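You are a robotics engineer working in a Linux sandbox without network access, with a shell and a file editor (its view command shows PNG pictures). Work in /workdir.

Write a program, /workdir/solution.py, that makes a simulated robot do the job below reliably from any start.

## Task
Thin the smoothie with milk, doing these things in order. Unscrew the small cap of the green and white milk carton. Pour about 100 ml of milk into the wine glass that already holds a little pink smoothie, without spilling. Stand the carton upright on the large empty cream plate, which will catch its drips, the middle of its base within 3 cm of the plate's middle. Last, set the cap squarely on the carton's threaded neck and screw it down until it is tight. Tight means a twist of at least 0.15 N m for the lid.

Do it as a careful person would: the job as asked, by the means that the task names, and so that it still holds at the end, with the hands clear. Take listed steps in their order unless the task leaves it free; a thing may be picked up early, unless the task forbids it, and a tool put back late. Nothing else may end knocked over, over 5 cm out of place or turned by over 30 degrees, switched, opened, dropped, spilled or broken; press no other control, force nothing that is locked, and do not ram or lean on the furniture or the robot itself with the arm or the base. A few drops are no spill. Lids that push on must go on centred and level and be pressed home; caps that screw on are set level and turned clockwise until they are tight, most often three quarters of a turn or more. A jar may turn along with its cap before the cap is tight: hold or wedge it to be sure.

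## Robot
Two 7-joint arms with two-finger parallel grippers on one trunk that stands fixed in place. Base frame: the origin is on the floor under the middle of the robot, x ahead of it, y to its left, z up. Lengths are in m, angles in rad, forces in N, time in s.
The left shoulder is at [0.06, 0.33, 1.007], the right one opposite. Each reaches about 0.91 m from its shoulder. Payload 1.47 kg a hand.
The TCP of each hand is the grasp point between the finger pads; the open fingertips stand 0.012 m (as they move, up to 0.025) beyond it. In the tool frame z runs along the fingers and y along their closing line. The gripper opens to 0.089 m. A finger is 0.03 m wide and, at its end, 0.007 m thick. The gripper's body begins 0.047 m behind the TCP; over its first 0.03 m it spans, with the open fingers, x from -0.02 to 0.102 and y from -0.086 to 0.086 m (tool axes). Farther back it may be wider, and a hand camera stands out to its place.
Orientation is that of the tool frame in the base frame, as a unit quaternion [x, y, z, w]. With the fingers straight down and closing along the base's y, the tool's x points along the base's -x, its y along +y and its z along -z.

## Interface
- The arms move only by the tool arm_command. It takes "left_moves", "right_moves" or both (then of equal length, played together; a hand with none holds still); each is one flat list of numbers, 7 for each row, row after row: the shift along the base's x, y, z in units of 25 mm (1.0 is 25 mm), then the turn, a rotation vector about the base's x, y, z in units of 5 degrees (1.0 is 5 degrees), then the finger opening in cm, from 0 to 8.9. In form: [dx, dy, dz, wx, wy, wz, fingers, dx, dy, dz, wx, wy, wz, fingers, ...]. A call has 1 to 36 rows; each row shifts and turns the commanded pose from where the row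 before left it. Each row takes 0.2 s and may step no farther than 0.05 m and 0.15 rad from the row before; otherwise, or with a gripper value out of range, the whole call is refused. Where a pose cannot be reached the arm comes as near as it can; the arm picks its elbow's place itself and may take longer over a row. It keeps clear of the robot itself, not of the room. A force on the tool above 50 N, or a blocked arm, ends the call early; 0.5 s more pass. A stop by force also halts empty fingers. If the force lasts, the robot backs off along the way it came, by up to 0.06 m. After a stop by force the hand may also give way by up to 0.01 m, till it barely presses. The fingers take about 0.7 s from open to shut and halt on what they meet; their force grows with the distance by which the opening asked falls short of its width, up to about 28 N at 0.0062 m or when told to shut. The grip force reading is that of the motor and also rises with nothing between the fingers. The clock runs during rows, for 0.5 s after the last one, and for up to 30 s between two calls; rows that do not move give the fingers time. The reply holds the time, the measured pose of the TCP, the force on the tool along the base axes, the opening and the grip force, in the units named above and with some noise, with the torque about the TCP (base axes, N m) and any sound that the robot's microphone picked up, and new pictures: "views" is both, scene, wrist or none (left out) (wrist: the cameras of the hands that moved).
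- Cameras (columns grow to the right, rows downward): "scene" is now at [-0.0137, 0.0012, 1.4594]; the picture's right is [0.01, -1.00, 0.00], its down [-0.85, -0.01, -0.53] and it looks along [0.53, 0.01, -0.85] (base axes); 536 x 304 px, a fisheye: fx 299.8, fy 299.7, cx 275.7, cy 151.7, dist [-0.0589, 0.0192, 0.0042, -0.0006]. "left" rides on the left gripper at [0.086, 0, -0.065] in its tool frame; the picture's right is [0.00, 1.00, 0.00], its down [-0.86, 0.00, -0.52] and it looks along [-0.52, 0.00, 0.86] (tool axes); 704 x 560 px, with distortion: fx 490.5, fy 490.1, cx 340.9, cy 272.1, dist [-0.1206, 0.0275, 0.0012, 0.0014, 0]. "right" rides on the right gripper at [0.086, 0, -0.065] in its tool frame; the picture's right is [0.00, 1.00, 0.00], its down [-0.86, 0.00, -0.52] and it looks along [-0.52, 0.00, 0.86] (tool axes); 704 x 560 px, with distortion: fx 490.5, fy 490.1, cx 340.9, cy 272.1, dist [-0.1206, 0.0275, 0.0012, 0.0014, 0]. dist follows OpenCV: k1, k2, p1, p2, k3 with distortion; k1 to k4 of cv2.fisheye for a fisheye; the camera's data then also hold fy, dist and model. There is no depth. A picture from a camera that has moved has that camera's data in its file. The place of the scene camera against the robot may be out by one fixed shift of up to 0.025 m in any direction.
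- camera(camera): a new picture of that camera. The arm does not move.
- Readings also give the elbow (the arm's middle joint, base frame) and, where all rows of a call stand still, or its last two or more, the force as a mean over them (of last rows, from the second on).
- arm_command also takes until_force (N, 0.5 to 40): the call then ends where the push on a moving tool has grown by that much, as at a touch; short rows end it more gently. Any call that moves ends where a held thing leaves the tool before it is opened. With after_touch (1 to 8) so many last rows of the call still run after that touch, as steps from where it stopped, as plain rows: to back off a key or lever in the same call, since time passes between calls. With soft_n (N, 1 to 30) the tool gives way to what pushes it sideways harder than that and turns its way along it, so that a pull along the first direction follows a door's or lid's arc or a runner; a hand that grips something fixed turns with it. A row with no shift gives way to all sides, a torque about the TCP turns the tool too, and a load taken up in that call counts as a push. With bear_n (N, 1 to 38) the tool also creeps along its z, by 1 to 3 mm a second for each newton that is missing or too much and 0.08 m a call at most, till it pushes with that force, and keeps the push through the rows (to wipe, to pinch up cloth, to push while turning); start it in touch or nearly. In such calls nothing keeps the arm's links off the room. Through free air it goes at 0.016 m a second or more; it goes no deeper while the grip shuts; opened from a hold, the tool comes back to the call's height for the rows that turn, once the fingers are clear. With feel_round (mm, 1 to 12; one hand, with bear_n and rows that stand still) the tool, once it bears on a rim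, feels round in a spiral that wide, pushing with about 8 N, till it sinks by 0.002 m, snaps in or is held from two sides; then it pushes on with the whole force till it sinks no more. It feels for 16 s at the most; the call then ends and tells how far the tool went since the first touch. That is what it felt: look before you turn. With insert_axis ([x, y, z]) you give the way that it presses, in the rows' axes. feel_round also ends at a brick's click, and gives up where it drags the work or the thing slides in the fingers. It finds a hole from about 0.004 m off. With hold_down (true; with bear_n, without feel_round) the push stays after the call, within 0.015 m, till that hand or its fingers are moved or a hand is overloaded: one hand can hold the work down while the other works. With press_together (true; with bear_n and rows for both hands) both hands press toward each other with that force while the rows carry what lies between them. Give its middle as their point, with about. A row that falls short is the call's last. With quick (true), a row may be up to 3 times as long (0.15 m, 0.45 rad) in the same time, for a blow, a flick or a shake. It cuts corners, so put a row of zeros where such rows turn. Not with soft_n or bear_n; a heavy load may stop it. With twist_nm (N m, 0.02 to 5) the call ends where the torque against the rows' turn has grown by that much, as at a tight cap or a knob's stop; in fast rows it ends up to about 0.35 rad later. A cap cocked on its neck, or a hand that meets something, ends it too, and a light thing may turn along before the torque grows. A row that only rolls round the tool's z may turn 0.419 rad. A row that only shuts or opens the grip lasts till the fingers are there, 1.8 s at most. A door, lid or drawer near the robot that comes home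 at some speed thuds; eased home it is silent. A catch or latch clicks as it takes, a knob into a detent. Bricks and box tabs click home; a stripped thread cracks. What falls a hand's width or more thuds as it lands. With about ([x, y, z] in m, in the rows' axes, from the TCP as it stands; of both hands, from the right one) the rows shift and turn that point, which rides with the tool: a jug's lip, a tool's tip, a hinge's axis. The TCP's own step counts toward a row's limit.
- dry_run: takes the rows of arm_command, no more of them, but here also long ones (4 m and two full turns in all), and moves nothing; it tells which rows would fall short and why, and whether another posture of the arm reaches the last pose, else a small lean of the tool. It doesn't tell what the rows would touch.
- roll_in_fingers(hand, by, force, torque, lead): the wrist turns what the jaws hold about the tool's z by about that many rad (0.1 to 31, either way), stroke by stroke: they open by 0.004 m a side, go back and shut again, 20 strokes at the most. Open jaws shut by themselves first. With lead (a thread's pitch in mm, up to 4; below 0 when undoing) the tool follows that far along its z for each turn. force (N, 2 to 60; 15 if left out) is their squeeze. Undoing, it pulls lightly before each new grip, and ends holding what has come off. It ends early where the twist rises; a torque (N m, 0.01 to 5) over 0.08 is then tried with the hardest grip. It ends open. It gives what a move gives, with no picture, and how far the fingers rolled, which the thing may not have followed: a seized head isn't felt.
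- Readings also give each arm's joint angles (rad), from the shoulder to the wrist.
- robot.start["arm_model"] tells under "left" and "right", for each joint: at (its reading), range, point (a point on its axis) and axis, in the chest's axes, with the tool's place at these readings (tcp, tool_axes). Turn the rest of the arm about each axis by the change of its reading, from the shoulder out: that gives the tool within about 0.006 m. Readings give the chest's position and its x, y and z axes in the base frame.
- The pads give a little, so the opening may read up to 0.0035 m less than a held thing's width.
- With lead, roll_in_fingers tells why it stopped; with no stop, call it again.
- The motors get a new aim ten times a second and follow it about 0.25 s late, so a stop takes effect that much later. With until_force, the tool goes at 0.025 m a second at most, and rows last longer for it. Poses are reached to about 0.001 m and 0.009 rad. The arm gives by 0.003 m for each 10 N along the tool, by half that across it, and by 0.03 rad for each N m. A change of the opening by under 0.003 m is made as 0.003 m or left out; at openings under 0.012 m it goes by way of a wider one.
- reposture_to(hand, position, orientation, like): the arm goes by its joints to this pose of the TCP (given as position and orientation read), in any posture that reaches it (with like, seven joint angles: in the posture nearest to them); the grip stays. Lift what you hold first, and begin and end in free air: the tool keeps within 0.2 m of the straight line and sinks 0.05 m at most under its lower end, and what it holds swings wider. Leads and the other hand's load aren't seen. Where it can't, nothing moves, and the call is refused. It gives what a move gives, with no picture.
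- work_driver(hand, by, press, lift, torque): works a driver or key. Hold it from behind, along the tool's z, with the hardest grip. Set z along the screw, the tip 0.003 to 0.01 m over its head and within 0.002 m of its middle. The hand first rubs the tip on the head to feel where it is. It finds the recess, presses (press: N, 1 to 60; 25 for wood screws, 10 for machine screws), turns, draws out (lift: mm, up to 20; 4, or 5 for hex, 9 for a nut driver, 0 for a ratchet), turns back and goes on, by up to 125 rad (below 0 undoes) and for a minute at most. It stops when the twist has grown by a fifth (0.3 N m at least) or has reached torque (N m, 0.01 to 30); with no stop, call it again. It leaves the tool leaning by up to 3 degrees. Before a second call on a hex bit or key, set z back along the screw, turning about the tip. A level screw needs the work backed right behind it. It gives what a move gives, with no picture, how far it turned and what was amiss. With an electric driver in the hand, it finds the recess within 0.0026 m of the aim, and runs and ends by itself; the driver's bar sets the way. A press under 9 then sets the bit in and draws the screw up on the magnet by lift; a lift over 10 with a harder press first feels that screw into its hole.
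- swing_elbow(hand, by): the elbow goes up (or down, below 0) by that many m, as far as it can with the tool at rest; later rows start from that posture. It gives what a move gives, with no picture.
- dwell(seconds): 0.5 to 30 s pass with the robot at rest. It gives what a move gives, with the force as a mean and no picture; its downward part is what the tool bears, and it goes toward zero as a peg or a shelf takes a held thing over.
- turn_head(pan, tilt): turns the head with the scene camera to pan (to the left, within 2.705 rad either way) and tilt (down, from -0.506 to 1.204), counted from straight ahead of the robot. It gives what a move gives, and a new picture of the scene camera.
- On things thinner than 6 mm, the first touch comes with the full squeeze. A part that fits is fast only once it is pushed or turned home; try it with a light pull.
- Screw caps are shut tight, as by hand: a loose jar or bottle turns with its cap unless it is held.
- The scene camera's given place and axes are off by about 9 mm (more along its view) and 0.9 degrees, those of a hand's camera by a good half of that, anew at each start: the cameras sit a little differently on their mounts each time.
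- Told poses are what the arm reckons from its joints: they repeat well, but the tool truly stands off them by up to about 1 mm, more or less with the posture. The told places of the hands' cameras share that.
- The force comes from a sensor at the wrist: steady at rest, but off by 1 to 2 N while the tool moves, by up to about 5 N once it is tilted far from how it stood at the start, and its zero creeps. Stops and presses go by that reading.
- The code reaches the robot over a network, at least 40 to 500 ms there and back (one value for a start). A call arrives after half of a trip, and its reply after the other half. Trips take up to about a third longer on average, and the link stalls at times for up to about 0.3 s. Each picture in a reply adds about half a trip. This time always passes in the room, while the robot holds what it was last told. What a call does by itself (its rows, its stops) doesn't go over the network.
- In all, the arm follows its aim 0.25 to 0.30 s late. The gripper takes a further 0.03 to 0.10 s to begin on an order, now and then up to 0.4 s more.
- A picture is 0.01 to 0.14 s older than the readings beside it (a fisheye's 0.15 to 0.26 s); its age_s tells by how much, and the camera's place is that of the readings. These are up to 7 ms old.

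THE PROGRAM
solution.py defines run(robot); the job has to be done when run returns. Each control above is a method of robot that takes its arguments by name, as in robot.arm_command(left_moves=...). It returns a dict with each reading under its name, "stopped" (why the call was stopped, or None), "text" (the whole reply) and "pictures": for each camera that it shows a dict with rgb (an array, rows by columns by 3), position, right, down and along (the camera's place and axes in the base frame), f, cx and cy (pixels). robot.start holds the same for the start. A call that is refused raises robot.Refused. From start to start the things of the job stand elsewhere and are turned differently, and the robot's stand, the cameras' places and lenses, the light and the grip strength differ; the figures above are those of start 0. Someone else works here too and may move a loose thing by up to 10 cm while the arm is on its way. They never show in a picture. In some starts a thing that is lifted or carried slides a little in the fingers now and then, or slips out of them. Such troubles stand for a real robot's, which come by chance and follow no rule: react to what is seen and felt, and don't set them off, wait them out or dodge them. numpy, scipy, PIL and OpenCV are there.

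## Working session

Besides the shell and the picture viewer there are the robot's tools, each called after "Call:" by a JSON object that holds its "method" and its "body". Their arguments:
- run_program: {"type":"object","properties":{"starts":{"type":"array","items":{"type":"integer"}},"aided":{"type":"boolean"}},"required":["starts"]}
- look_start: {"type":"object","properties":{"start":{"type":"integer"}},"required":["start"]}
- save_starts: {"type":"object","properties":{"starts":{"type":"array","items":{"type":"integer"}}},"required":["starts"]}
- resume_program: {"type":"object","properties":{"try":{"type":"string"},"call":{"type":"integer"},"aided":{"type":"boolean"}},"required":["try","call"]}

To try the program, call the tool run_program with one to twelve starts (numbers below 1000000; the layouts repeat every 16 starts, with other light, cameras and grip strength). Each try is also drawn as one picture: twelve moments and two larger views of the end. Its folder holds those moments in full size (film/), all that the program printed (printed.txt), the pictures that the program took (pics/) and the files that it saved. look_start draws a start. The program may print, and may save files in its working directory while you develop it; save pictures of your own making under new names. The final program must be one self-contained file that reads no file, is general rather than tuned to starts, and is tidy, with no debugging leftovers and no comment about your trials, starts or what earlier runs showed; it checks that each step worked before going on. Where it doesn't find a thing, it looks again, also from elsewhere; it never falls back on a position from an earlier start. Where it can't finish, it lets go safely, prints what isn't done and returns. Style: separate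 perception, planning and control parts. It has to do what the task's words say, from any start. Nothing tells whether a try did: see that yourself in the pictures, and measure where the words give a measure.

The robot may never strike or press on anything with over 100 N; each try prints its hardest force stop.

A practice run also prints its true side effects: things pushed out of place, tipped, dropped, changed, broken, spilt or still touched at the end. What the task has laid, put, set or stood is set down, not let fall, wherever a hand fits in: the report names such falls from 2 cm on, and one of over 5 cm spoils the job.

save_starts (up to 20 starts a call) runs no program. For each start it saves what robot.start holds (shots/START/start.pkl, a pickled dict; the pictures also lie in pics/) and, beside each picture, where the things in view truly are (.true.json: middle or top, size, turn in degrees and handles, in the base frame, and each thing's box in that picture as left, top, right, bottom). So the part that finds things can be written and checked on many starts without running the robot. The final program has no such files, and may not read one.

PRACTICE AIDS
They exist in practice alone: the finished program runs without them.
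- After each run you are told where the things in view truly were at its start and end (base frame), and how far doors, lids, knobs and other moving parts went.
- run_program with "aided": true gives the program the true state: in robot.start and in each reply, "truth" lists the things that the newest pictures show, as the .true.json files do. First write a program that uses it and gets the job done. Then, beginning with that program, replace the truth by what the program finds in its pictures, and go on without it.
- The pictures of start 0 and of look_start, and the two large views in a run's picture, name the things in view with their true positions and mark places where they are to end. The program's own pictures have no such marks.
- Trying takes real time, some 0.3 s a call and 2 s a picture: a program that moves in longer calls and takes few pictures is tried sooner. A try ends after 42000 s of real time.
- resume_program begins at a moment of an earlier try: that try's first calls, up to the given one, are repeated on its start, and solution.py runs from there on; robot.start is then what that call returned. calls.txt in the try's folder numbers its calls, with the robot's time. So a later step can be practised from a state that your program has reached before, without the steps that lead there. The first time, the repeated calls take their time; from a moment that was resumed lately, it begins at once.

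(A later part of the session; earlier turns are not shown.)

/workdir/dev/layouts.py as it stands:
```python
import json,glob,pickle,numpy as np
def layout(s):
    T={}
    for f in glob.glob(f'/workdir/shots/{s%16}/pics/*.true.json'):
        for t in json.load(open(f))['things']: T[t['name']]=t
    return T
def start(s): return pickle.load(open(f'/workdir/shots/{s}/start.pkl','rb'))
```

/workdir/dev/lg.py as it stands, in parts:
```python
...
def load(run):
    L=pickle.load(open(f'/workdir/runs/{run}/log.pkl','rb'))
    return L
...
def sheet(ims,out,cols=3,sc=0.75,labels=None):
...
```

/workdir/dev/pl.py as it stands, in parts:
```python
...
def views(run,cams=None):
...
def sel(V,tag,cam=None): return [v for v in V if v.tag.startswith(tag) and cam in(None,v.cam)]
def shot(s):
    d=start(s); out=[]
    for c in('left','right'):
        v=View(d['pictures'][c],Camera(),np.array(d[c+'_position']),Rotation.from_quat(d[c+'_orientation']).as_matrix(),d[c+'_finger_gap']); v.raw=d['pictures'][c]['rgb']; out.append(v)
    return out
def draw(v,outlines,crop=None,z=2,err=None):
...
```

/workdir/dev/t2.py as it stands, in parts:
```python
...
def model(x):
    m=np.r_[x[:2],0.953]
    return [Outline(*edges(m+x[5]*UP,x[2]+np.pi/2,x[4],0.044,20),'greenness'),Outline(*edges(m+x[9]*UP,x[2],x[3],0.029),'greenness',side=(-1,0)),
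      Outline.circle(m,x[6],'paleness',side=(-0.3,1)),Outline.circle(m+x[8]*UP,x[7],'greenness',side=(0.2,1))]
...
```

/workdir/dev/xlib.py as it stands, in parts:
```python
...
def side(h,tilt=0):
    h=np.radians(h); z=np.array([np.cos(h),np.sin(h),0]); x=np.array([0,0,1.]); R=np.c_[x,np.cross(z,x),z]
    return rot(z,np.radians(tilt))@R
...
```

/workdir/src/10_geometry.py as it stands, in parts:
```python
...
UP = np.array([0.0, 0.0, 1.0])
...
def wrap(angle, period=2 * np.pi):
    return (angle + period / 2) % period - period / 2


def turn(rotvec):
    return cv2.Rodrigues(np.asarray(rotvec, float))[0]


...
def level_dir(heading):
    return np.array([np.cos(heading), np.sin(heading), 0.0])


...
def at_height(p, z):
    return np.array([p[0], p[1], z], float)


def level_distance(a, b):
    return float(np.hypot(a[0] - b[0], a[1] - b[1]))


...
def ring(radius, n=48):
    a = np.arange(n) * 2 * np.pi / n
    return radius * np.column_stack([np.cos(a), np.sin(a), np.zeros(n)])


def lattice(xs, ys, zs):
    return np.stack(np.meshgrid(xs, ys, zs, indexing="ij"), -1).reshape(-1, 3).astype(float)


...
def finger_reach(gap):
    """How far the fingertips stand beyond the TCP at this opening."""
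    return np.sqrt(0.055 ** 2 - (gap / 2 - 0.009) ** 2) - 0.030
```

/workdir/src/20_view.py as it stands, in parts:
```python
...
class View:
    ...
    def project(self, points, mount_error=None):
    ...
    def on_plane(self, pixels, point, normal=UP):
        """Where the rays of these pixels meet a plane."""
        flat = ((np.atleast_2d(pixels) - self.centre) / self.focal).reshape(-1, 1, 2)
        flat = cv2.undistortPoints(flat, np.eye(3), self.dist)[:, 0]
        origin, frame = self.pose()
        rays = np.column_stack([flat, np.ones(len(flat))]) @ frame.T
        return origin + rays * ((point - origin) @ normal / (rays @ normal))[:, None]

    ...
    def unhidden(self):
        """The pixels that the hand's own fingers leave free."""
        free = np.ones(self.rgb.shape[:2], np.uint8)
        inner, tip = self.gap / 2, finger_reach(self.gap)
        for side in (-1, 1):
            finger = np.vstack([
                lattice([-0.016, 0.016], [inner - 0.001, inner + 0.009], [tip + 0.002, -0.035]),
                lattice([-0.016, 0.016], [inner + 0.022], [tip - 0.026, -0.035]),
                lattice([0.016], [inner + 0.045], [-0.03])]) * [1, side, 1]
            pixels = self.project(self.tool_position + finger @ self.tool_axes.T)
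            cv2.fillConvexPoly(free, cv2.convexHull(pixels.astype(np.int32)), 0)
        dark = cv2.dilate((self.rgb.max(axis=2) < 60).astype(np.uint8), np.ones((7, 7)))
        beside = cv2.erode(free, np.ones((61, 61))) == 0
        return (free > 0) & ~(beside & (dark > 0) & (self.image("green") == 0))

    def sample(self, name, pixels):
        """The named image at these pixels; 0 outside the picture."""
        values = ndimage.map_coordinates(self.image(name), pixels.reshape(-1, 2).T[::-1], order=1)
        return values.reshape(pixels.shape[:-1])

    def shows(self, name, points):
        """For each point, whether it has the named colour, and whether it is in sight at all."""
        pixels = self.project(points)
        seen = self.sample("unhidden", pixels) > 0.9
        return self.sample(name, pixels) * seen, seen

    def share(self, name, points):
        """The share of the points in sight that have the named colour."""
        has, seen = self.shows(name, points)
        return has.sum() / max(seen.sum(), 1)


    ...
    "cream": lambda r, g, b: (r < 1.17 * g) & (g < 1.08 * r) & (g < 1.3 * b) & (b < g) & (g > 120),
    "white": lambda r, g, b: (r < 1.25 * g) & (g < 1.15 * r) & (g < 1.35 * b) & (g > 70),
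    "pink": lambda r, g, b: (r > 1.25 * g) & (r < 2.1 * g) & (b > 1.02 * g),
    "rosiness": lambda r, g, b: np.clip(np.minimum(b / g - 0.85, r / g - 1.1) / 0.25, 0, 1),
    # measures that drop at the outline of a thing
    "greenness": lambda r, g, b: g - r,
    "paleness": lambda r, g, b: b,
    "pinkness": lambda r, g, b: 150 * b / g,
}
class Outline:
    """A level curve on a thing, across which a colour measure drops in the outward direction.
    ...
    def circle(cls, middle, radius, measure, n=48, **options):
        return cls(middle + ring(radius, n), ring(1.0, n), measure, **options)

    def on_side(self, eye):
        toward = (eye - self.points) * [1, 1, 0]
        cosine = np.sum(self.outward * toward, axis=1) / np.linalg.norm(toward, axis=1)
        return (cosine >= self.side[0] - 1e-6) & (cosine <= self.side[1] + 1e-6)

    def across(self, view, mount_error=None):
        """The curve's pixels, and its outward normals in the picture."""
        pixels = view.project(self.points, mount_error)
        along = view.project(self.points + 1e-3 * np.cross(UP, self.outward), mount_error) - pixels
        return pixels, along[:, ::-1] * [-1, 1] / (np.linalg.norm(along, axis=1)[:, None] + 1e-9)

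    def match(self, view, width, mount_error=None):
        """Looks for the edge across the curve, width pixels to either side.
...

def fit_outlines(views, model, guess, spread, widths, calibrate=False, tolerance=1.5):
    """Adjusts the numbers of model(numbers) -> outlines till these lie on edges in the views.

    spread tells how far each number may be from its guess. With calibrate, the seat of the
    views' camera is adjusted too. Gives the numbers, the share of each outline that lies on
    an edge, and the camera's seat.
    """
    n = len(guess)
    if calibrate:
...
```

View /workdir/v/a.png

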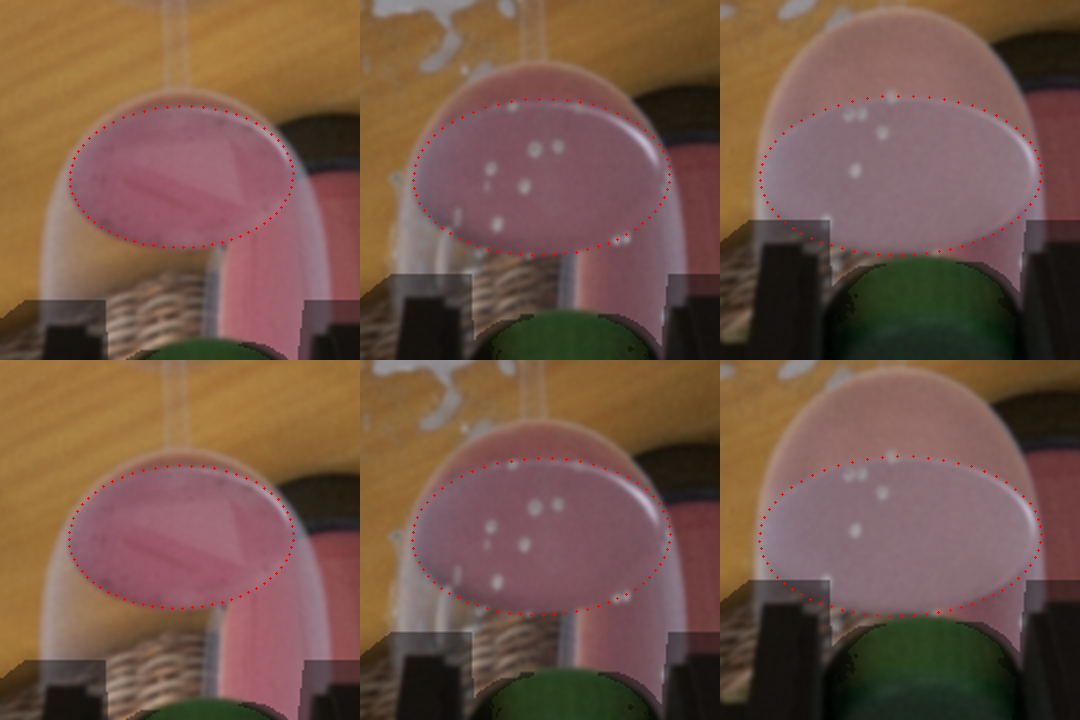

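```bash
cd /workdir; cat > src/00_head.py <<'E'
"""Thins a smoothie with milk, with two arms.

The right hand stands the carton where both hands can work on it and holds it from the side.
The left hand unscrews the cap and keeps it, and its camera watches the level in the glass
while the right hand pours. The carton goes onto the plate, and the cap is screwed back on.
"""

from collections import namedtuple

import cv2
import numpy as np
from scipy import ndimage
from scipy.optimize import least_squares
from scipy.spatial.transform import Rotation

E
cat > src/05_const.py <<'E'
# Sizes are in metres, angles in radians, forces in newtons, volumes in millilitres.
DEGREE = np.pi / 180
WANTED = 100.0

# The robot.
ROW_TIME = 0.2
OPEN = 0.089
CAMERA_PLACE = np.array([0.086, 0.0, -0.065])       # in the tool frame
CAMERA_SLANT = 31.2 * DEGREE                        # between its view and the fingers
MOUNT_SPREAD = np.array([0.004] * 3 + [0.008] * 3)  # how far it may sit off its told place

# The table: its colour, and its height as a first guess; the true one is felt later.
WOOD = np.array([168.0, 127.0, 67.0])
TABLE_GUESS = 0.76

# The carton. Its place is the middle of the white flange round its neck.
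CARTON_LENGTH, CARTON_WIDTH, CARTON_HEIGHT, TOP_WIDTH = 0.090, 0.061, 0.1925, 0.057
FLANGE_RADIUS, BORE_RADIUS, NECK_HEIGHT = 0.016, 0.009, 0.0102
CAP_RADIUS, CAP_HEIGHT, CAP_CLEARANCE, THREAD_PITCH = 0.0135, 0.011, 0.003, 0.003
EMPTY_WEIGHT, MILK_WEIGHT = 0.35, 0.0101            # of the carton, and of a millilitre

# The plate and the wine glass; heights count from the table.
PLATE_RADIUS, PLATE_RIM, PLATE_FLOOR = 0.100, 0.020, 0.009
GLASS_RIM, POOL_GUESS = 0.199, 0.115
BOWL_HEIGHTS = [0.095, 0.102, 0.109, 0.116, 0.122, 0.129, 0.137, 0.146, 0.160, 0.199]
BOWL_RADII = [0.012, 0.022, 0.0285, 0.0325, 0.0348, 0.0367, 0.0379, 0.0382, 0.0375, 0.031]
E
python3 - <<'E'
s=open('/workdir/src/20_view.py').read()
i=s.index('def fit_outlines')
s=s[:i]+'''def fit_outlines(views, model, guess, spread, slack, calibrate=False):
    """Adjusts the numbers of model(numbers) -> outlines till these lie on edges in the views.

    spread tells how far each number may be from its guess, and slack how far the outlines may
    be from their edges at first. With calibrate, the seat of the views' camera is adjusted too.
    Gives the numbers, the share of each outline that lies on an edge, and the camera's seat.
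    """
    n = len(guess)
    x = np.array(guess, float)
    if calibrate:
        x = np.r_[x, views[0].camera.mount_error]
        guess, spread = np.r_[guess, np.zeros(6)], np.r_[spread, MOUNT_SPREAD]

    def seat(x):
        return x[n:] if calibrate else None

    def misses(x):
        outlines = model(x[:n])
        return [np.sum((view.project(outlines[k].points[found], seat(x)) - edges) * normals, axis=1)
                for view, k, _, found, edges, normals, _ in matches]

    def cost(x):
        miss = np.concatenate([m / max(0.7, match[2] / 5) for m, match in zip(misses(x), matches)])
        return np.r_[0.5 * np.sign(miss) * np.sqrt(np.log1p(miss ** 2)), (x - guess) / spread]

    for part in (1.0, 0.6, 0.3, 0.1, 0.0):
        matches = []
        for view in views:
            width = max(3, round(part * slack * view.focal[0] / np.linalg.norm(x[:3] - view.origin)))
            matches += [(view, k, width, *outline.match(view, width, seat(x)))
                        for k, outline in enumerate(model(x[:n]))]
        x = least_squares(cost, x, x_scale=spread, max_nfev=12).x
    hits, in_sight = np.zeros((2, len(model(x[:n]))))
    for (_, k, *_, count), miss in zip(matches, misses(x)):
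        hits[k] += np.sum(np.abs(miss) < 1.8)
        in_sight[k] += count
    return x[:n], hits / np.maximum(in_sight, 16), x[n:]
'''
s=s.replace('''    "white": lambda r, g, b: (r < 1.25 * g) & (g < 1.15 * r) & (g < 1.35 * b) & (g > 70),
    "pink": lambda r, g, b: (r > 1.25 * g) & (r < 2.1 * g) & (b > 1.02 * g),
    "rosiness": lambda r, g, b: np.clip(np.minimum(b / g - 0.85, r / g - 1.1) / 0.25, 0, 1),
''','''    "pink": lambda r, g, b: np.clip(4 * np.minimum(b / g - 0.85, 0.6 - np.abs(r / g - 1.65)), 0, 1),
''')
s=s.replace('''"pinkness": lambda r, g, b: 150 * b / g,''','''"pinkness": lambda r, g, b: 300 * np.maximum(b / g, 0.92),
    "blueness": lambda r, g, b: 200 * np.clip(b * b / (r * g), 0.55, 1.1),''')
a=s.index('        inner, tip = self.gap / 2'); b=s.index('        dark = cv2.dilate')
s=s[:a]+'''        inner, tip = self.gap / 2, finger_reach(self.gap)
        finger = np.vstack([lattice([-0.016, 0.016], [inner - 0.001, inner + 0.009], [tip + 0.003, -0.035]),
                            lattice([-0.016, 0.016], [inner + 0.022], [tip - 0.026, -0.035]),
                            lattice([0.016], [inner + 0.045], [-0.03])])
        parts = [finger, finger * [1, -1, 1]]
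        for part in parts if inner > CAP_RADIUS + 0.003 else [np.vstack(parts)]:
            pixels = self.project(self.tool_position + part @ self.tool_axes.T)
            cv2.fillConvexPoly(free, cv2.convexHull(pixels.astype(np.int32)), 0)
'''+s[b:]
s=s.replace('''"""The pixels that the hand's own fingers leave free."""''','''"""The pixels that the hand's own fingers, and a cap between them, leave free."""''')
open('/workdir/src/20_view.py','w').write(s)
E
cat > src/30_things.py <<'E'
# ---------------------------------------------------------------------------
# Perception: finding the things
# ---------------------------------------------------------------------------

Carton = namedtuple("Carton", "flange yaw")

CELL = 0.005
GRID_X, GRID_Y = np.arange(0.15, 1.05, CELL), np.arange(-0.65, 0.65, CELL)
STENCIL = lattice(CELL * np.arange(-28, 29), CELL * np.arange(-28, 29), [0]).reshape(57, 57, 3)


def band(inner, outer):
    radius = np.linalg.norm(STENCIL, axis=2)
    return (radius >= inner) & (radius <= outer)


class TopView:
    """One colour of several views, laid out on a level plane."""

    def __init__(self, views, name, z):
        self.cells = lattice(GRID_X, GRID_Y, [z])
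        layers = np.array([view.shows(name, self.cells) for view in views], np.float32)
        self.has, self.seen = layers.sum(axis=0).reshape(2, len(GRID_X), len(GRID_Y))

    def mean(self, stencil, unseen=0.0):
        """The colour's mean under the stencil, set on each cell in turn."""
        has, seen = (cv2.filter2D(layer, -1, stencil.astype(np.float32) / stencil.sum(),
                                  borderType=cv2.BORDER_CONSTANT) for layer in (self.has, self.seen))
        missing = np.maximum(0.5 - seen, 0)
        return (has + missing * unseen) / (seen + missing)

    def peaks(self, score, least):
        """The indices of the few cells where a score is highest, best first."""
        score, tops = score.ravel().copy(), []
        while score.max() > least and len(tops) < 3:
            tops.append(score.argmax())
            score[np.linalg.norm(self.cells - self.cells[tops[-1]], axis=1) < 0.05] = least
        return tops


def first_confirmed(candidates, views, fit):
    """The fits in single views of the first candidate that any view confirms."""
    for candidate in candidates:
        fits = [found for found in (fit([view], candidate) for view in views) if found is not None]
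        if fits:
            return fits
    return []


def edge_pair(middle, heading, half, reach, n):
    """The points and the outward directions of two straight edges that lie opposite."""
    outward = np.repeat([level_dir(heading), -level_dir(heading)], n, axis=0)
    along = np.tile(np.linspace(-reach, reach, n), 2)[:, None] * level_dir(heading + np.pi / 2)
    return middle + half * outward + along, outward


def carton_outlines(numbers):
    """The long and the short edges of the green top, and the flange. A grip narrows the top."""
    flange, yaw, width = numbers[:3], numbers[3], numbers[4]
    return [Outline(*edge_pair(flange - 0.0012 * UP, yaw + np.pi / 2, width / 2, 0.039, 20), "greenness"),
            Outline(*edge_pair(flange - 0.0025 * UP, yaw, CARTON_LENGTH / 2 + 0.001, 0.025, 16),
                    "greenness", side=(-1.0, 0.0)),
            Outline.circle(flange, FLANGE_RADIUS, "paleness", side=(-0.3, 1.0), least_step=8.0)]


def fit_carton(views, carton, slack=0.008, height_spread=0.004, calibrate=False):
    """The upright carton near the guess, or None. With calibrate the camera learns its seat."""
    numbers, shares, seat = fit_outlines(views, carton_outlines, [*carton.flange, carton.yaw, TOP_WIDTH],
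                                         [0.01, 0.01, height_spread, 0.2, 0.0007], slack, calibrate)
    if shares[0] < 0.6 or shares[2] < 0.5:
        return None
    if calibrate:
        views[0].camera.mount_error = seat
    return Carton(numbers[:3], numbers[3])


def find_carton(views, floor):
    """The carton that stands upright at this level: a green rectangle with a white ring in it."""
    green = TopView(views, "green", floor + CARTON_HEIGHT)
    yaws, scores = np.arange(0, np.pi, 10 * DEGREE), []
    for yaw in yaws:
        beyond = np.maximum(np.abs(STENCIL @ level_dir(yaw)) - CARTON_LENGTH / 2,
                            np.abs(STENCIL @ level_dir(yaw + np.pi / 2)) - CARTON_WIDTH / 2)
        scores.append(green.mean(beyond < 0) - green.mean((beyond > 0) & (beyond < 0.02), unseen=0.5))
    best = np.argmax(scores, axis=0).ravel()
    candidates = [Carton(green.cells[i], yaws[best[i]]) for i in green.peaks(np.max(scores, axis=0), 0.35)]
    fits = first_confirmed(candidates, views, lambda view, carton: fit_carton(view, carton, 0.012))
    return Carton(np.mean([fit.flange for fit in fits], axis=0), fits[0].yaw) if fits else None


def calibrate_on_carton(views, table):
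    """Learns how a camera sits from its views of the carton from all sides; gives the carton."""
    singles = [find_carton([view], table) for view in views]
    if None in singles:
        return None
    marks = np.vstack([ring(0.04, 4), np.zeros(3)])
    seen = [view.project(single.flange + marks) for view, single in zip(views, singles)]
    guess = np.r_[at_height(singles[0].flange, table + CARTON_HEIGHT), np.zeros(6)]
    spread = np.r_[0.02, 0.02, 0.004, MOUNT_SPREAD]

    def cost(x):
        return np.r_[np.ravel([view.project(x[:3] + marks, x[3:]) for view in views] - np.array(seen)) / 2,
                     (x - guess) / spread]

    x = least_squares(cost, guess, x_scale=spread).x
    camera = views[0].camera
    before, camera.mount_error = camera.mount_error, x[3:]
    carton = fit_carton(views, Carton(x[:3], singles[0].yaw), 0.003, calibrate=True)
    if carton is None:
        camera.mount_error = before
    return carton


def fit_plate(views, plate, least_share=0.6):
    """The middle of the plate's rim near the guess, or None."""
    numbers, shares, _ = fit_outlines(
        views, lambda x: [Outline.circle(x, PLATE_RADIUS, "paleness", n=90, least_step=12.0)],
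        plate, [0.02, 0.02, 0.003], 0.015)
    inside = views[0].share("cream", numbers + ring(0.85 * PLATE_RADIUS))
    return numbers if min(shares[0], inside) > least_share else None


def find_plate(views, table):
    """The large empty plate: a cream disc with bare wood round it."""
    cream, wood = (TopView(views, name, table + PLATE_RIM) for name in ("cream", "wood"))
    score = cream.mean(band(0, PLATE_RADIUS)) * wood.mean(band(PLATE_RADIUS, PLATE_RADIUS + 0.02))
    fits = first_confirmed(cream.cells[cream.peaks(score, 0.3)], views, fit_plate)
    return np.mean(fits, axis=0) if fits else None


def bowl_radius(height):
    return np.interp(height, BOWL_HEIGHTS, BOWL_RADII)


def bowl_volume(low, high):
    """What the glass holds between two heights above the table."""
    return float(np.pi * np.mean(bowl_radius(np.linspace(low, high, 30)) ** 2) * (high - low) * 1e6)


def fit_pool(views, pool, table):
    """The middle of the smoothie's surface near the guess, or None."""
    numbers, shares, _ = fit_outlines(
        views, lambda x: [Outline.circle(x, bowl_radius(x[2] - table), "pinkness", n=64, least_step=6.0)],
        pool, [0.02, 0.02, 0.004], 0.012)
    inner = numbers + np.vstack([ring(radius, 24) for radius in (0.008, 0.015, 0.022)])
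    pink, seen = views[0].shows("pink", inner)
    return numbers if shares[0] > 0.45 and seen.mean() > 0.6 and pink[seen].mean() > 0.6 else None


def find_pool(views, table, height=POOL_GUESS):
    """The smoothie in the wine glass: a small, evenly pink disc well above the table."""
    pink = TopView(views, "pink", table + height)
    score = pink.mean(band(0, 0.028)) - pink.mean(band(0.036, 0.052), unseen=0.5)
    fits = first_confirmed(pink.cells[pink.peaks(score, 0.3)], views,
                           lambda view, pool: fit_pool(view, pool, table))
    return np.mean(fits, axis=0) if fits else None


def read_level(view, pool, table):
    """The height of the surface in the glass, which has not sunk below the pool's; or None."""
    heights = pool[2] + np.arange(-0.004, 0.03, 0.00025)
    steps = []
    for z in heights:
        edge = Outline.circle(at_height(pool, z), bowl_radius(z - table), "blueness", n=96, side=(0.6, 1.0))
        pixels, normals = (part[edge.on_side(view.origin)] for part in edge.across(view))
        steps.append(np.median(view.sample("blueness", pixels - 1.5 * normals)
                               - view.sample("blueness", pixels + 1.5 * normals)))
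    steps = ndimage.gaussian_filter1d(steps, 2)
    return heights[steps.argmax()] if steps.max() > 6 else None


def bare_table(views, table, carton):
    """For each cell of the grid, how far it is from all but bare table and the carton."""
    wood = TopView(views, "wood", table)
    bare = wood.has > 0.5
    bare |= np.linalg.norm(wood.cells - at_height(carton.flange, table), axis=1).reshape(bare.shape) < 0.085
    bare = ~ndimage.binary_opening(~bare, np.ones((3, 3)))
    return ndimage.distance_transform_edt(np.pad(bare, 1))[1:-1, 1:-1] * CELL


def shows_cap(view):
    """Whether the picture shows the green cap between the hand's own fingertips."""
    patch = lattice([-0.004, 0.0, 0.004], [-0.006, 0.0, 0.006], [0.019, 0.022])
    return view.sample("green", view.project(view.tool_position + patch @ view.tool_axes.T)).mean() > 0.6


class Hold:
    """How the carton sits in the side grip; the print on its near face tells when it slides."""

    def __init__(self, view, carton):
        self.view = view
        self.first_flange = view.tool_axes.T @ (carton.flange - view.tool_position)
        self.shift, self.pitch = np.zeros(3), 0.0
        pixels, self.features = self.marks(view)
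        forward = view.tool_axes[:, 2]
        on_face = view.on_plane(pixels, carton.flange - CARTON_LENGTH / 2 * forward, forward)
        self.face = (on_face - view.tool_position) @ view.tool_axes

    @staticmethod
    def marks(view):
        grey = cv2.normalize(view.rgb[..., 1], None, 0, 255, cv2.NORM_MINMAX).astype(np.uint8)
        points, features = cv2.SIFT_create(600).detectAndCompute(grey, None)
        return np.array([point.pt for point in points]).reshape(-1, 2), features

    def follow(self, view):
        """Measures the slide since the grip was taken; tells whether the carton was seen."""
        pixels, features = self.marks(view)
        if len(pixels) < 12 or len(self.face) < 12:
            return False
        pairs = np.array([(a.queryIdx, a.trainIdx) for a, b in cv2.BFMatcher().knnMatch(self.features, features, k=2)
                          if a.distance < 0.8 * b.distance], int).reshape(-1, 2)
        pairs = pairs[np.abs(self.face[pairs[:, 0], 1] - self.first_flange[1]) < CARTON_WIDTH / 2]
        if len(pairs) < 12:
            return False
        face, pixels, first = self.face[pairs[:, 0]], pixels[pairs[:, 1]], self.view

        def misses(x):
            moved = face @ turn([0, x[3], 0]).T + x[:3]
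            return (first.project(first.tool_position + moved @ first.tool_axes.T) - pixels).ravel()

        x = min(([dx, 0, dz, 0] for dx in np.arange(-0.04, 0.02, 0.002) for dz in np.arange(-0.009, 0.01, 0.003)),
                key=lambda x: np.median(np.abs(misses(x))))
        for softness in (15, 4):
            x = least_squares(lambda x: np.r_[misses(x), x[3] / 0.02], x, x_scale=[0.001] * 3 + [0.02],
                              loss="cauchy", f_scale=softness).x
        if np.sum(np.linalg.norm(misses(x).reshape(-1, 2), axis=1) < 8) < 12:
            return False
        self.shift, self.pitch = x[:3], x[3]
        return True

    @property
    def flange(self):
        """The flange's middle in the tool frame."""
        return turn([0, self.pitch, 0]) @ self.first_flange + self.shift

    @property
    def lip(self):
        """Where the milk leaves the neck when the hand is rolled to the left, in the tool frame."""
        return self.flange + [NECK_HEIGHT, -BORE_RADIUS, 0]
E
cat > dev/t3.py <<'E'
from pl import *
import time,sys,json,glob
for s in map(int,sys.argv[1:]) if sys.argv[1:] else range(32):
    V=shot(s); T=layout(s); t0=time.time()
    c=np.array(T['long life milk carton']['centre']); cy=np.radians(T['long life milk carton']['yaw']); p=np.array(T['side plate']['centre'])
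    g=[t for f in glob.glob(f'/workdir/shots/{s%16}/pics/*.true.json') for t in json.load(open(f))['things'] if t['name']=='wine glass' and t['yaw']!=-90.0][0]['centre']
    o=[]
    for W in (V,V[:1],V[1:]):
        C=find_carton(W,0.76); P=find_plate(W,0.76); G=find_pool(W,0.76)
        o.append('C %s P %s G %s'%('   -     ' if C is None else '%3.0f %2.0f %2.0f'%(1e3*level_distance(C.flange,c),1e3*(C.flange[2]-0.9525),np.degrees(wrap(C.yaw-cy,np.pi))),'  -' if P is None else '%3.0f'%(1e3*level_distance(P,p)),'  -    ' if G is None else '%3.0f %3.0f'%(1e3*level_distance(G,g),1e3*(G[2]-0.76))))
    print('%2d'%s,' | '.join(o),'%.1f'%(time.time()-t0))
E
cd dev; python3 t3.py
```

```text
 0 C   4 -2  1 P   3 G  25 117 | C    -      P  11 G  25 117 | C   4 -2  1 P   4 G   -     1.1
 1 C   6  4 -0 P   7 G   9 116 | C    -      P   7 G   9 116 | C   6  4 -0 P   - G   -     1.3
 2 C   6  1 -0 P   5 G   7 117 | C   4 -2 -0 P   5 G   8 117 | C  10  3 -0 P  10 G   7 116 1.1
 3 C   5  3  1 P   1 G   3 116 | C    -      P   7 G   8 116 | C   5  3  1 P   9 G   5 115 1.0
 4 C  11 -8 -0 P  14 G   9 114 | C   3  2  0 P   4 G   1 115 | C  11 -9 -0 P   - G  19 113 1.2
 5 C   7  1 -1 P   2 G   4 116 | C    -      P   3 G   4 116 | C   7  1 -1 P   5 G   -     1.3
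 6 C   6  0 -0 P   4 G  10 115 | C    -      P   5 G  10 115 | C   6  0 -0 P   4 G 183 117 1.2
 7 C   3 -1 -0 P   3 G  11 115 | C    -      P   6 G  11 115 | C   3 -1 -0 P   1 G   -     1.6
 8 C   3 -2  0 P   3 G   7 114 | C   3  1  0 P   3 G   7 114 | C   4 -4  1 P   5 G 190 120 1.4
 9 C   3  1  1 P   4 G   0 115 | C    -      P   4 G   5 115 | C   3  1  1 P   8 G   5 115 1.5
10 C   8  0  1 P   8 G  10 114 | C  15  1  1 P  10 G  10 114 | C   3  2 -0 P   7 G   -     1.1
11 C   2  4 -1 P   3 G   7 115 | C   6  6 -1 P   6 G  11 115 | C   4  1  1 P   2 G   9 116 1.1
12 C   5 -4  0 P   4 G   7 115 | C  10  1  1 P   8 G   7 115 | C   4 -1  0 P   5 G   -     1.2
13 C   5  1  0 P   6 G   7 116 | C   7  4  0 P   9 G  13 117 | C   3 -2  1 P   4 G   4 114 1.3
14 C   6 -4  0 P   5 G  18 118 | C    -      P   7 G  18 118 | C   6 -4  0 P   8 G 157 116 1.2
15 C   8 -0 -1 P   4 G   6 115 | C    -      P   4 G   6 115 | C   8 -0 -1 P   8 G   -     1.2
16 C   1  0 -2 P   2 G   2 117 | C    -      P   3 G   7 117 | C   6 -3 -1 P   7 G   4 117 1.1
17 C   4  3 -0 P   4 G   5 116 | C    -      P   4 G   5 116 | C   4  3 -0 P   - G   -     1.3
18 C   3  3  0 P   5 G   5 117 | C   1  8  0 P   4 G  14 119 | C   5 -3 -0 P   7 G   6 114 1.1
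19 C   4  6  0 P   5 G   6 117 | C    -      P   5 G   8 117 | C   4  6  0 P   - G   5 117 1.2
20 C   9 -3 -1 P  12 G  14 114 | C    -      P  17 G  17 115 | C   9 -2 -1 P   8 G  10 113 1.2
21 C   7 -0 -1 P   6 G   7 117 | C    -      P   7 G   7 116 | C   7 -0 -1 P   9 G  12 118 1.1
22 C   7  1 -0 P   7 G  21 117 | C  14  2 -2 P  11 G  21 117 | C   7  1 -0 P   8 G   -     1.0
23 C   3 -1 -0 P   2 G  15 115 | C    -      P   8 G  15 115 | C   3 -1 -0 P   5 G   -     1.0
24 C   1 -5  1 P   2 G   4 115 | C    -      P   3 G   4 115 | C   1 -5  1 P   1 G   -     1.1
25 C   8  3  0 P   6 G   2 115 | C    -      P   6 G   6 116 | C   8  3  0 P   6 G   3 115 1.0
26 C   3  2  1 P   2 G   5 116 | C   3  3  1 P   2 G   5 116 | C   3  2  1 P   3 G   -     0.9
27 C   3 -3 -1 P   4 G   3 114 | C   4 -1 -1 P   3 G   4 114 | C   8 -3  0 P   7 G   7 115 0.9
28 C   4  1  0 P   1 G   7 118 | C    -      P   4 G   7 117 | C   4  1  0 P   4 G   -     1.1
29 C   3  2  0 P   6 G   7 115 | C   1  0  0 P   4 G   1 114 | C   7  3 -0 P   8 G  14 116 0.9
30 C   7 -0  0 P   4 G   4 115 | C    -      P   5 G   4 115 | C   7 -0  0 P   9 G   -     0.9
31 C   8  3  1 P   6 G  18 117 | C    -      P   7 G  18 117 | C   8  3  1 P   5 G   -     1.0
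```

```bash
cd /workdir; cat > dev/t6.py <<'E'
from pl import *
ims=[]
for s,k in ((6,1),(8,1),(14,1),(0,0),(31,0),(22,0),(2,1),(18,0)):
    v=shot(s)[k]; G=find_pool([v],0.76); o=[Outline.circle(G,bowl_radius(G[2]-.76),'pinkness',n=64,least_step=6.)]
    _,q,_=fit_outlines([v],lambda x:[Outline.circle(x,bowl_radius(x[2]-.76),'pinkness',n=64,least_step=6.)],G,[.02,.02,.004],0.003)
    inner=G+np.vstack([ring(r,24) for r in(0.008,0.015,0.022)]); px=v.project(inner).astype(int); c=v.rgb[px[:,1],px[:,0]]
    print(s,G,q,v.share('pink',inner),c.mean(0),c.std(0)); ims.append(draw(v,o,140,2))
sheet(ims,'../v/a.png',4,1)
E
cd dev; python3 t6.py
```

```text
6 [ 0.8713 -0.0269  0.8766] [0.5082] 0.9080894258287218 [156.5552  83.1381  90.0848] [9.6739 6.014  6.7444]
8 [0.8221 0.0162 0.8795] [0.5833] 0.8975497109549386 [144.5377  77.4004  83.7352] [5.4199 7.0666 8.0375]
14 [ 0.8335 -0.0434  0.8765] [0.4545] 0.7792433602469307 [142.2219  77.1561  80.8291] [7.3821 6.1475 6.3627]
0 [0.8399 0.137  0.8774] [0.5625] 0.9876028696695963 [144.96    91.6614 102.714 ] [3.1379 5.8855 5.315 ]
31 [0.8008 0.0701 0.8773] [0.7656] 0.9956496556599935 [146.6221  93.6567 105.3297] [3.8955 8.5533 8.0848]
22 [0.8136 0.1349 0.877 ] [0.875] 0.9984881083170573 [145.8698  93.8498 107.0608] [3.9625 6.2391 5.6712]
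2 [0.7739 0.0154 0.8755] [0.6094] 0.9782777362399631 [144.1388  93.2404 103.7117] [4.589  6.9056 6.1582]
18 [0.7934 0.0138 0.8791] [0.7344] 0.9960842132568359 [149.6927  96.0508 108.7424] [4.9519 7.5287 6.699 ]
```

View /workdir/v/a.png

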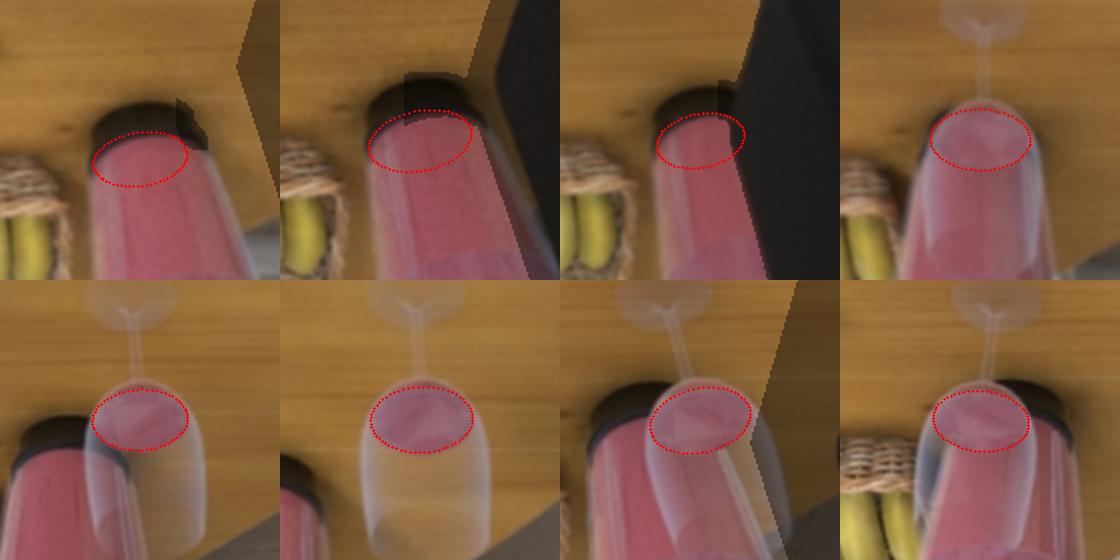

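```bash
cd /workdir; python3 - <<'E'
s=open('/workdir/src/20_view.py').read()
s=s.replace('''np.clip(4 * np.minimum(b / g - 0.85, 0.6 - np.abs(r / g - 1.65)), 0, 1)''','''np.clip(np.min([4 * (b / g - 0.85), 4 * (r / g - 1.05), 8 * (b / r - 0.55)], axis=0), 0, 1)''')
open('/workdir/src/20_view.py','w').write(s)
E
cd dev; python3 t3.py 0 1 2 6 8 14 16 17 18 22 24 30
cat > t7.py <<'E'
from pl import *
import time
V=views('006_start0')
for v in sel(V,'hover')+sel(V,'around')+sel(V,'cal')+sel(V,'held','left'): print(v.tag,find_carton([v],0.76),v.T['long life milk carton']['centre'])
t=time.time(); C=calibrate_on_carton(sel(V,'cal')[:3],0.76); print(C,V[0].camera.mount_error,time.time()-t)
t=time.time(); C=calibrate_on_carton(sel(V,'cal'),0.76); print(C,V[0].camera.mount_error,time.time()-t)
for v in sel(V,'capoff')+sel(V,'capup')+sel(V,'atcap')+sel(V,'held','left'): print(v.tag,fit_carton([v],C),shows_cap(v))
P=sel(V,'glass1')+sel(V,'pour','left'); pool=find_pool(P[:1],0.76); print(pool); z0=read_level(P[0],pool,0.76); z=z0
for v in P:
    t=time.time(); z=read_level(v,at_height(pool,z),0.76); print(v.tag,z,'%.1f'%bowl_volume(z0-.76,z-.76),shows_cap(v),'%.2f'%(time.time()-t))
t=time.time(); H=Hold(sel(V,'held','right')[0],C); print(H.first_flange,len(H.face)); print(H.follow(sel(V,'lifted2')[0]),H.shift,H.pitch,time.time()-t)
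print(H.follow(sel(V,'held','right')[0]),H.shift,H.pitch); print(H.follow(sel(V,'pre','right')[0]))
S=sel(V,'survey'); d=bare_table(S,0.76,find_carton(S,0.76)); ims=[np.dstack([np.clip(d*2500,0,255).astype(np.uint8)]*3)[::-1,::-1]]
for s in (3,4,9,12,20):
    S=shot(s); d=bare_table(S,0.76,find_carton(S,0.76)); ims.append(np.dstack([np.clip((d>0)*50+d*2000,0,255).astype(np.uint8)]*3)[::-1,::-1])
sheet(ims,'../v/a.png',3,1.6)
E
python3 t7.py
```

```text
 0 C   4 -2  1 P   3 G  25 117 | C    -      P  11 G  25 117 | C   4 -2  1 P   4 G   -     1.0
 1 C   6  4 -0 P   7 G   9 116 | C    -      P   7 G   9 116 | C   6  4 -0 P   - G  48 115 1.3
 2 C   6  1 -0 P   5 G   7 116 | C   4 -2 -0 P   5 G   8 117 | C  10  3 -0 P  10 G   7 116 1.2
 6 C   6  0 -0 P   4 G  10 115 | C    -      P   5 G  10 115 | C   6  0 -0 P   4 G   -     1.2
 8 C   3 -2  0 P   3 G   7 114 | C   3  1  0 P   3 G   7 114 | C   4 -4  1 P   5 G   -     1.2
14 C   6 -4  0 P   5 G  18 118 | C    -      P   7 G  18 118 | C   6 -4  0 P   8 G   -     1.2
16 C   1  0 -2 P   2 G   1 117 | C    -      P   3 G   7 117 | C   6 -3 -1 P   7 G   4 117 1.4
17 C   4  3 -0 P   4 G   4 116 | C    -      P   4 G   5 116 | C   4  3 -0 P   - G   -     1.3
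18 C   3  3  0 P   5 G   5 117 | C   1  8  0 P   4 G  14 119 | C   5 -3 -0 P   7 G   8 117 1.1
22 C   7  1 -0 P   7 G  21 117 | C  14  2 -2 P  11 G  21 117 | C   7  1 -0 P   8 G   -     1.0
24 C   1 -5  1 P   2 G   4 115 | C    -      P   3 G   4 115 | C   1 -5  1 P   1 G   -     1.4
30 C   7 -0  0 P   4 G   4 115 | C    -      P   5 G   4 115 | C   7 -0  0 P   9 G   -     1.2
hover Carton(flange=array([ 0.6538, -0.0757,  0.953 ]), yaw=np.float64(1.6918695978622689)) [0.659, -0.075, 0.861]
around None [0.659, -0.075, 0.861]
around2 Carton(flange=array([ 0.4548, -0.1118,  0.9422]), yaw=np.float64(2.9863627533011887)) [0.462, -0.11, 0.861]
cal0 Carton(flange=array([ 0.4617, -0.1027,  0.9421]), yaw=np.float64(2.988137328102312)) [0.462, -0.11, 0.861]
cal1 Carton(flange=array([ 0.4549, -0.1118,  0.9425]), yaw=np.float64(2.987288048397798)) [0.462, -0.11, 0.861]
cal2 Carton(flange=array([ 0.4648, -0.117 ,  0.9426]), yaw=np.float64(2.985357804458333)) [0.462, -0.11, 0.861]
cal3 Carton(flange=array([ 0.456 , -0.1165,  0.9441]), yaw=np.float64(2.9832836478518217)) [0.462, -0.11, 0.861]
held Carton(flange=array([ 0.4552, -0.1114,  0.942 ]), yaw=np.float64(2.987099292794237)) [0.462, -0.11, 0.862]
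Carton(flange=array([ 0.462 , -0.1102,  0.9452]), yaw=np.float64(2.985655673049948)) [-0.0065  0.001  -0.0026 -0.0025 -0.0046 -0.    ] 0.965430498123169
Carton(flange=array([ 0.462 , -0.1103,  0.9533]), yaw=np.float64(2.984904352694042)) [-0.0063  0.0048 -0.0094 -0.0045 -0.0055 -0.0004] 1.2012529373168945
capoff Carton(flange=array([ 0.4632, -0.1114,  0.9503]), yaw=np.float64(2.984469900699198)) True
capup Carton(flange=array([ 0.4619, -0.1108,  0.9504]), yaw=np.float64(2.9852704608915346)) True
atcap Carton(flange=array([ 0.4627, -0.1101,  0.9525]), yaw=np.float64(2.9853218166863615)) True
held Carton(flange=array([ 0.4623, -0.1097,  0.9527]), yaw=np.float64(2.9850519822507318)) False
[0.8616 0.1249 0.8761]
glass1 0.8758523289608604 0.0 True 0.04
pour0 0.8753523289608605 -1.6 True 0.04
pour 91.4 0.8771023289608605 4.2 True 0.04
pour 92.8 0.8801023289608605 14.8 True 0.04
pour 94.2 0.8868523289608605 41.0 True 0.04
pour 94.9 0.8906023289608606 56.7 True 0.04
pour 95.6 0.8951023289608606 76.4 True 0.05
pour 96.3 0.8991023289608606 94.3 True 0.04
pour 97.0 0.9043523289608606 118.1 True 0.04
poured 0.9053523289608606 122.7 True 0.04
poured2 0.9053523289608606 122.7 True 0.05
[0.1032 0.0003 0.0086] 600
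True [-0.0287 -0.0002  0.0021] -0.00942476391964365 0.2460176944732666
True [ 0. -0. -0.] 9.408779108089185e-16
True
```

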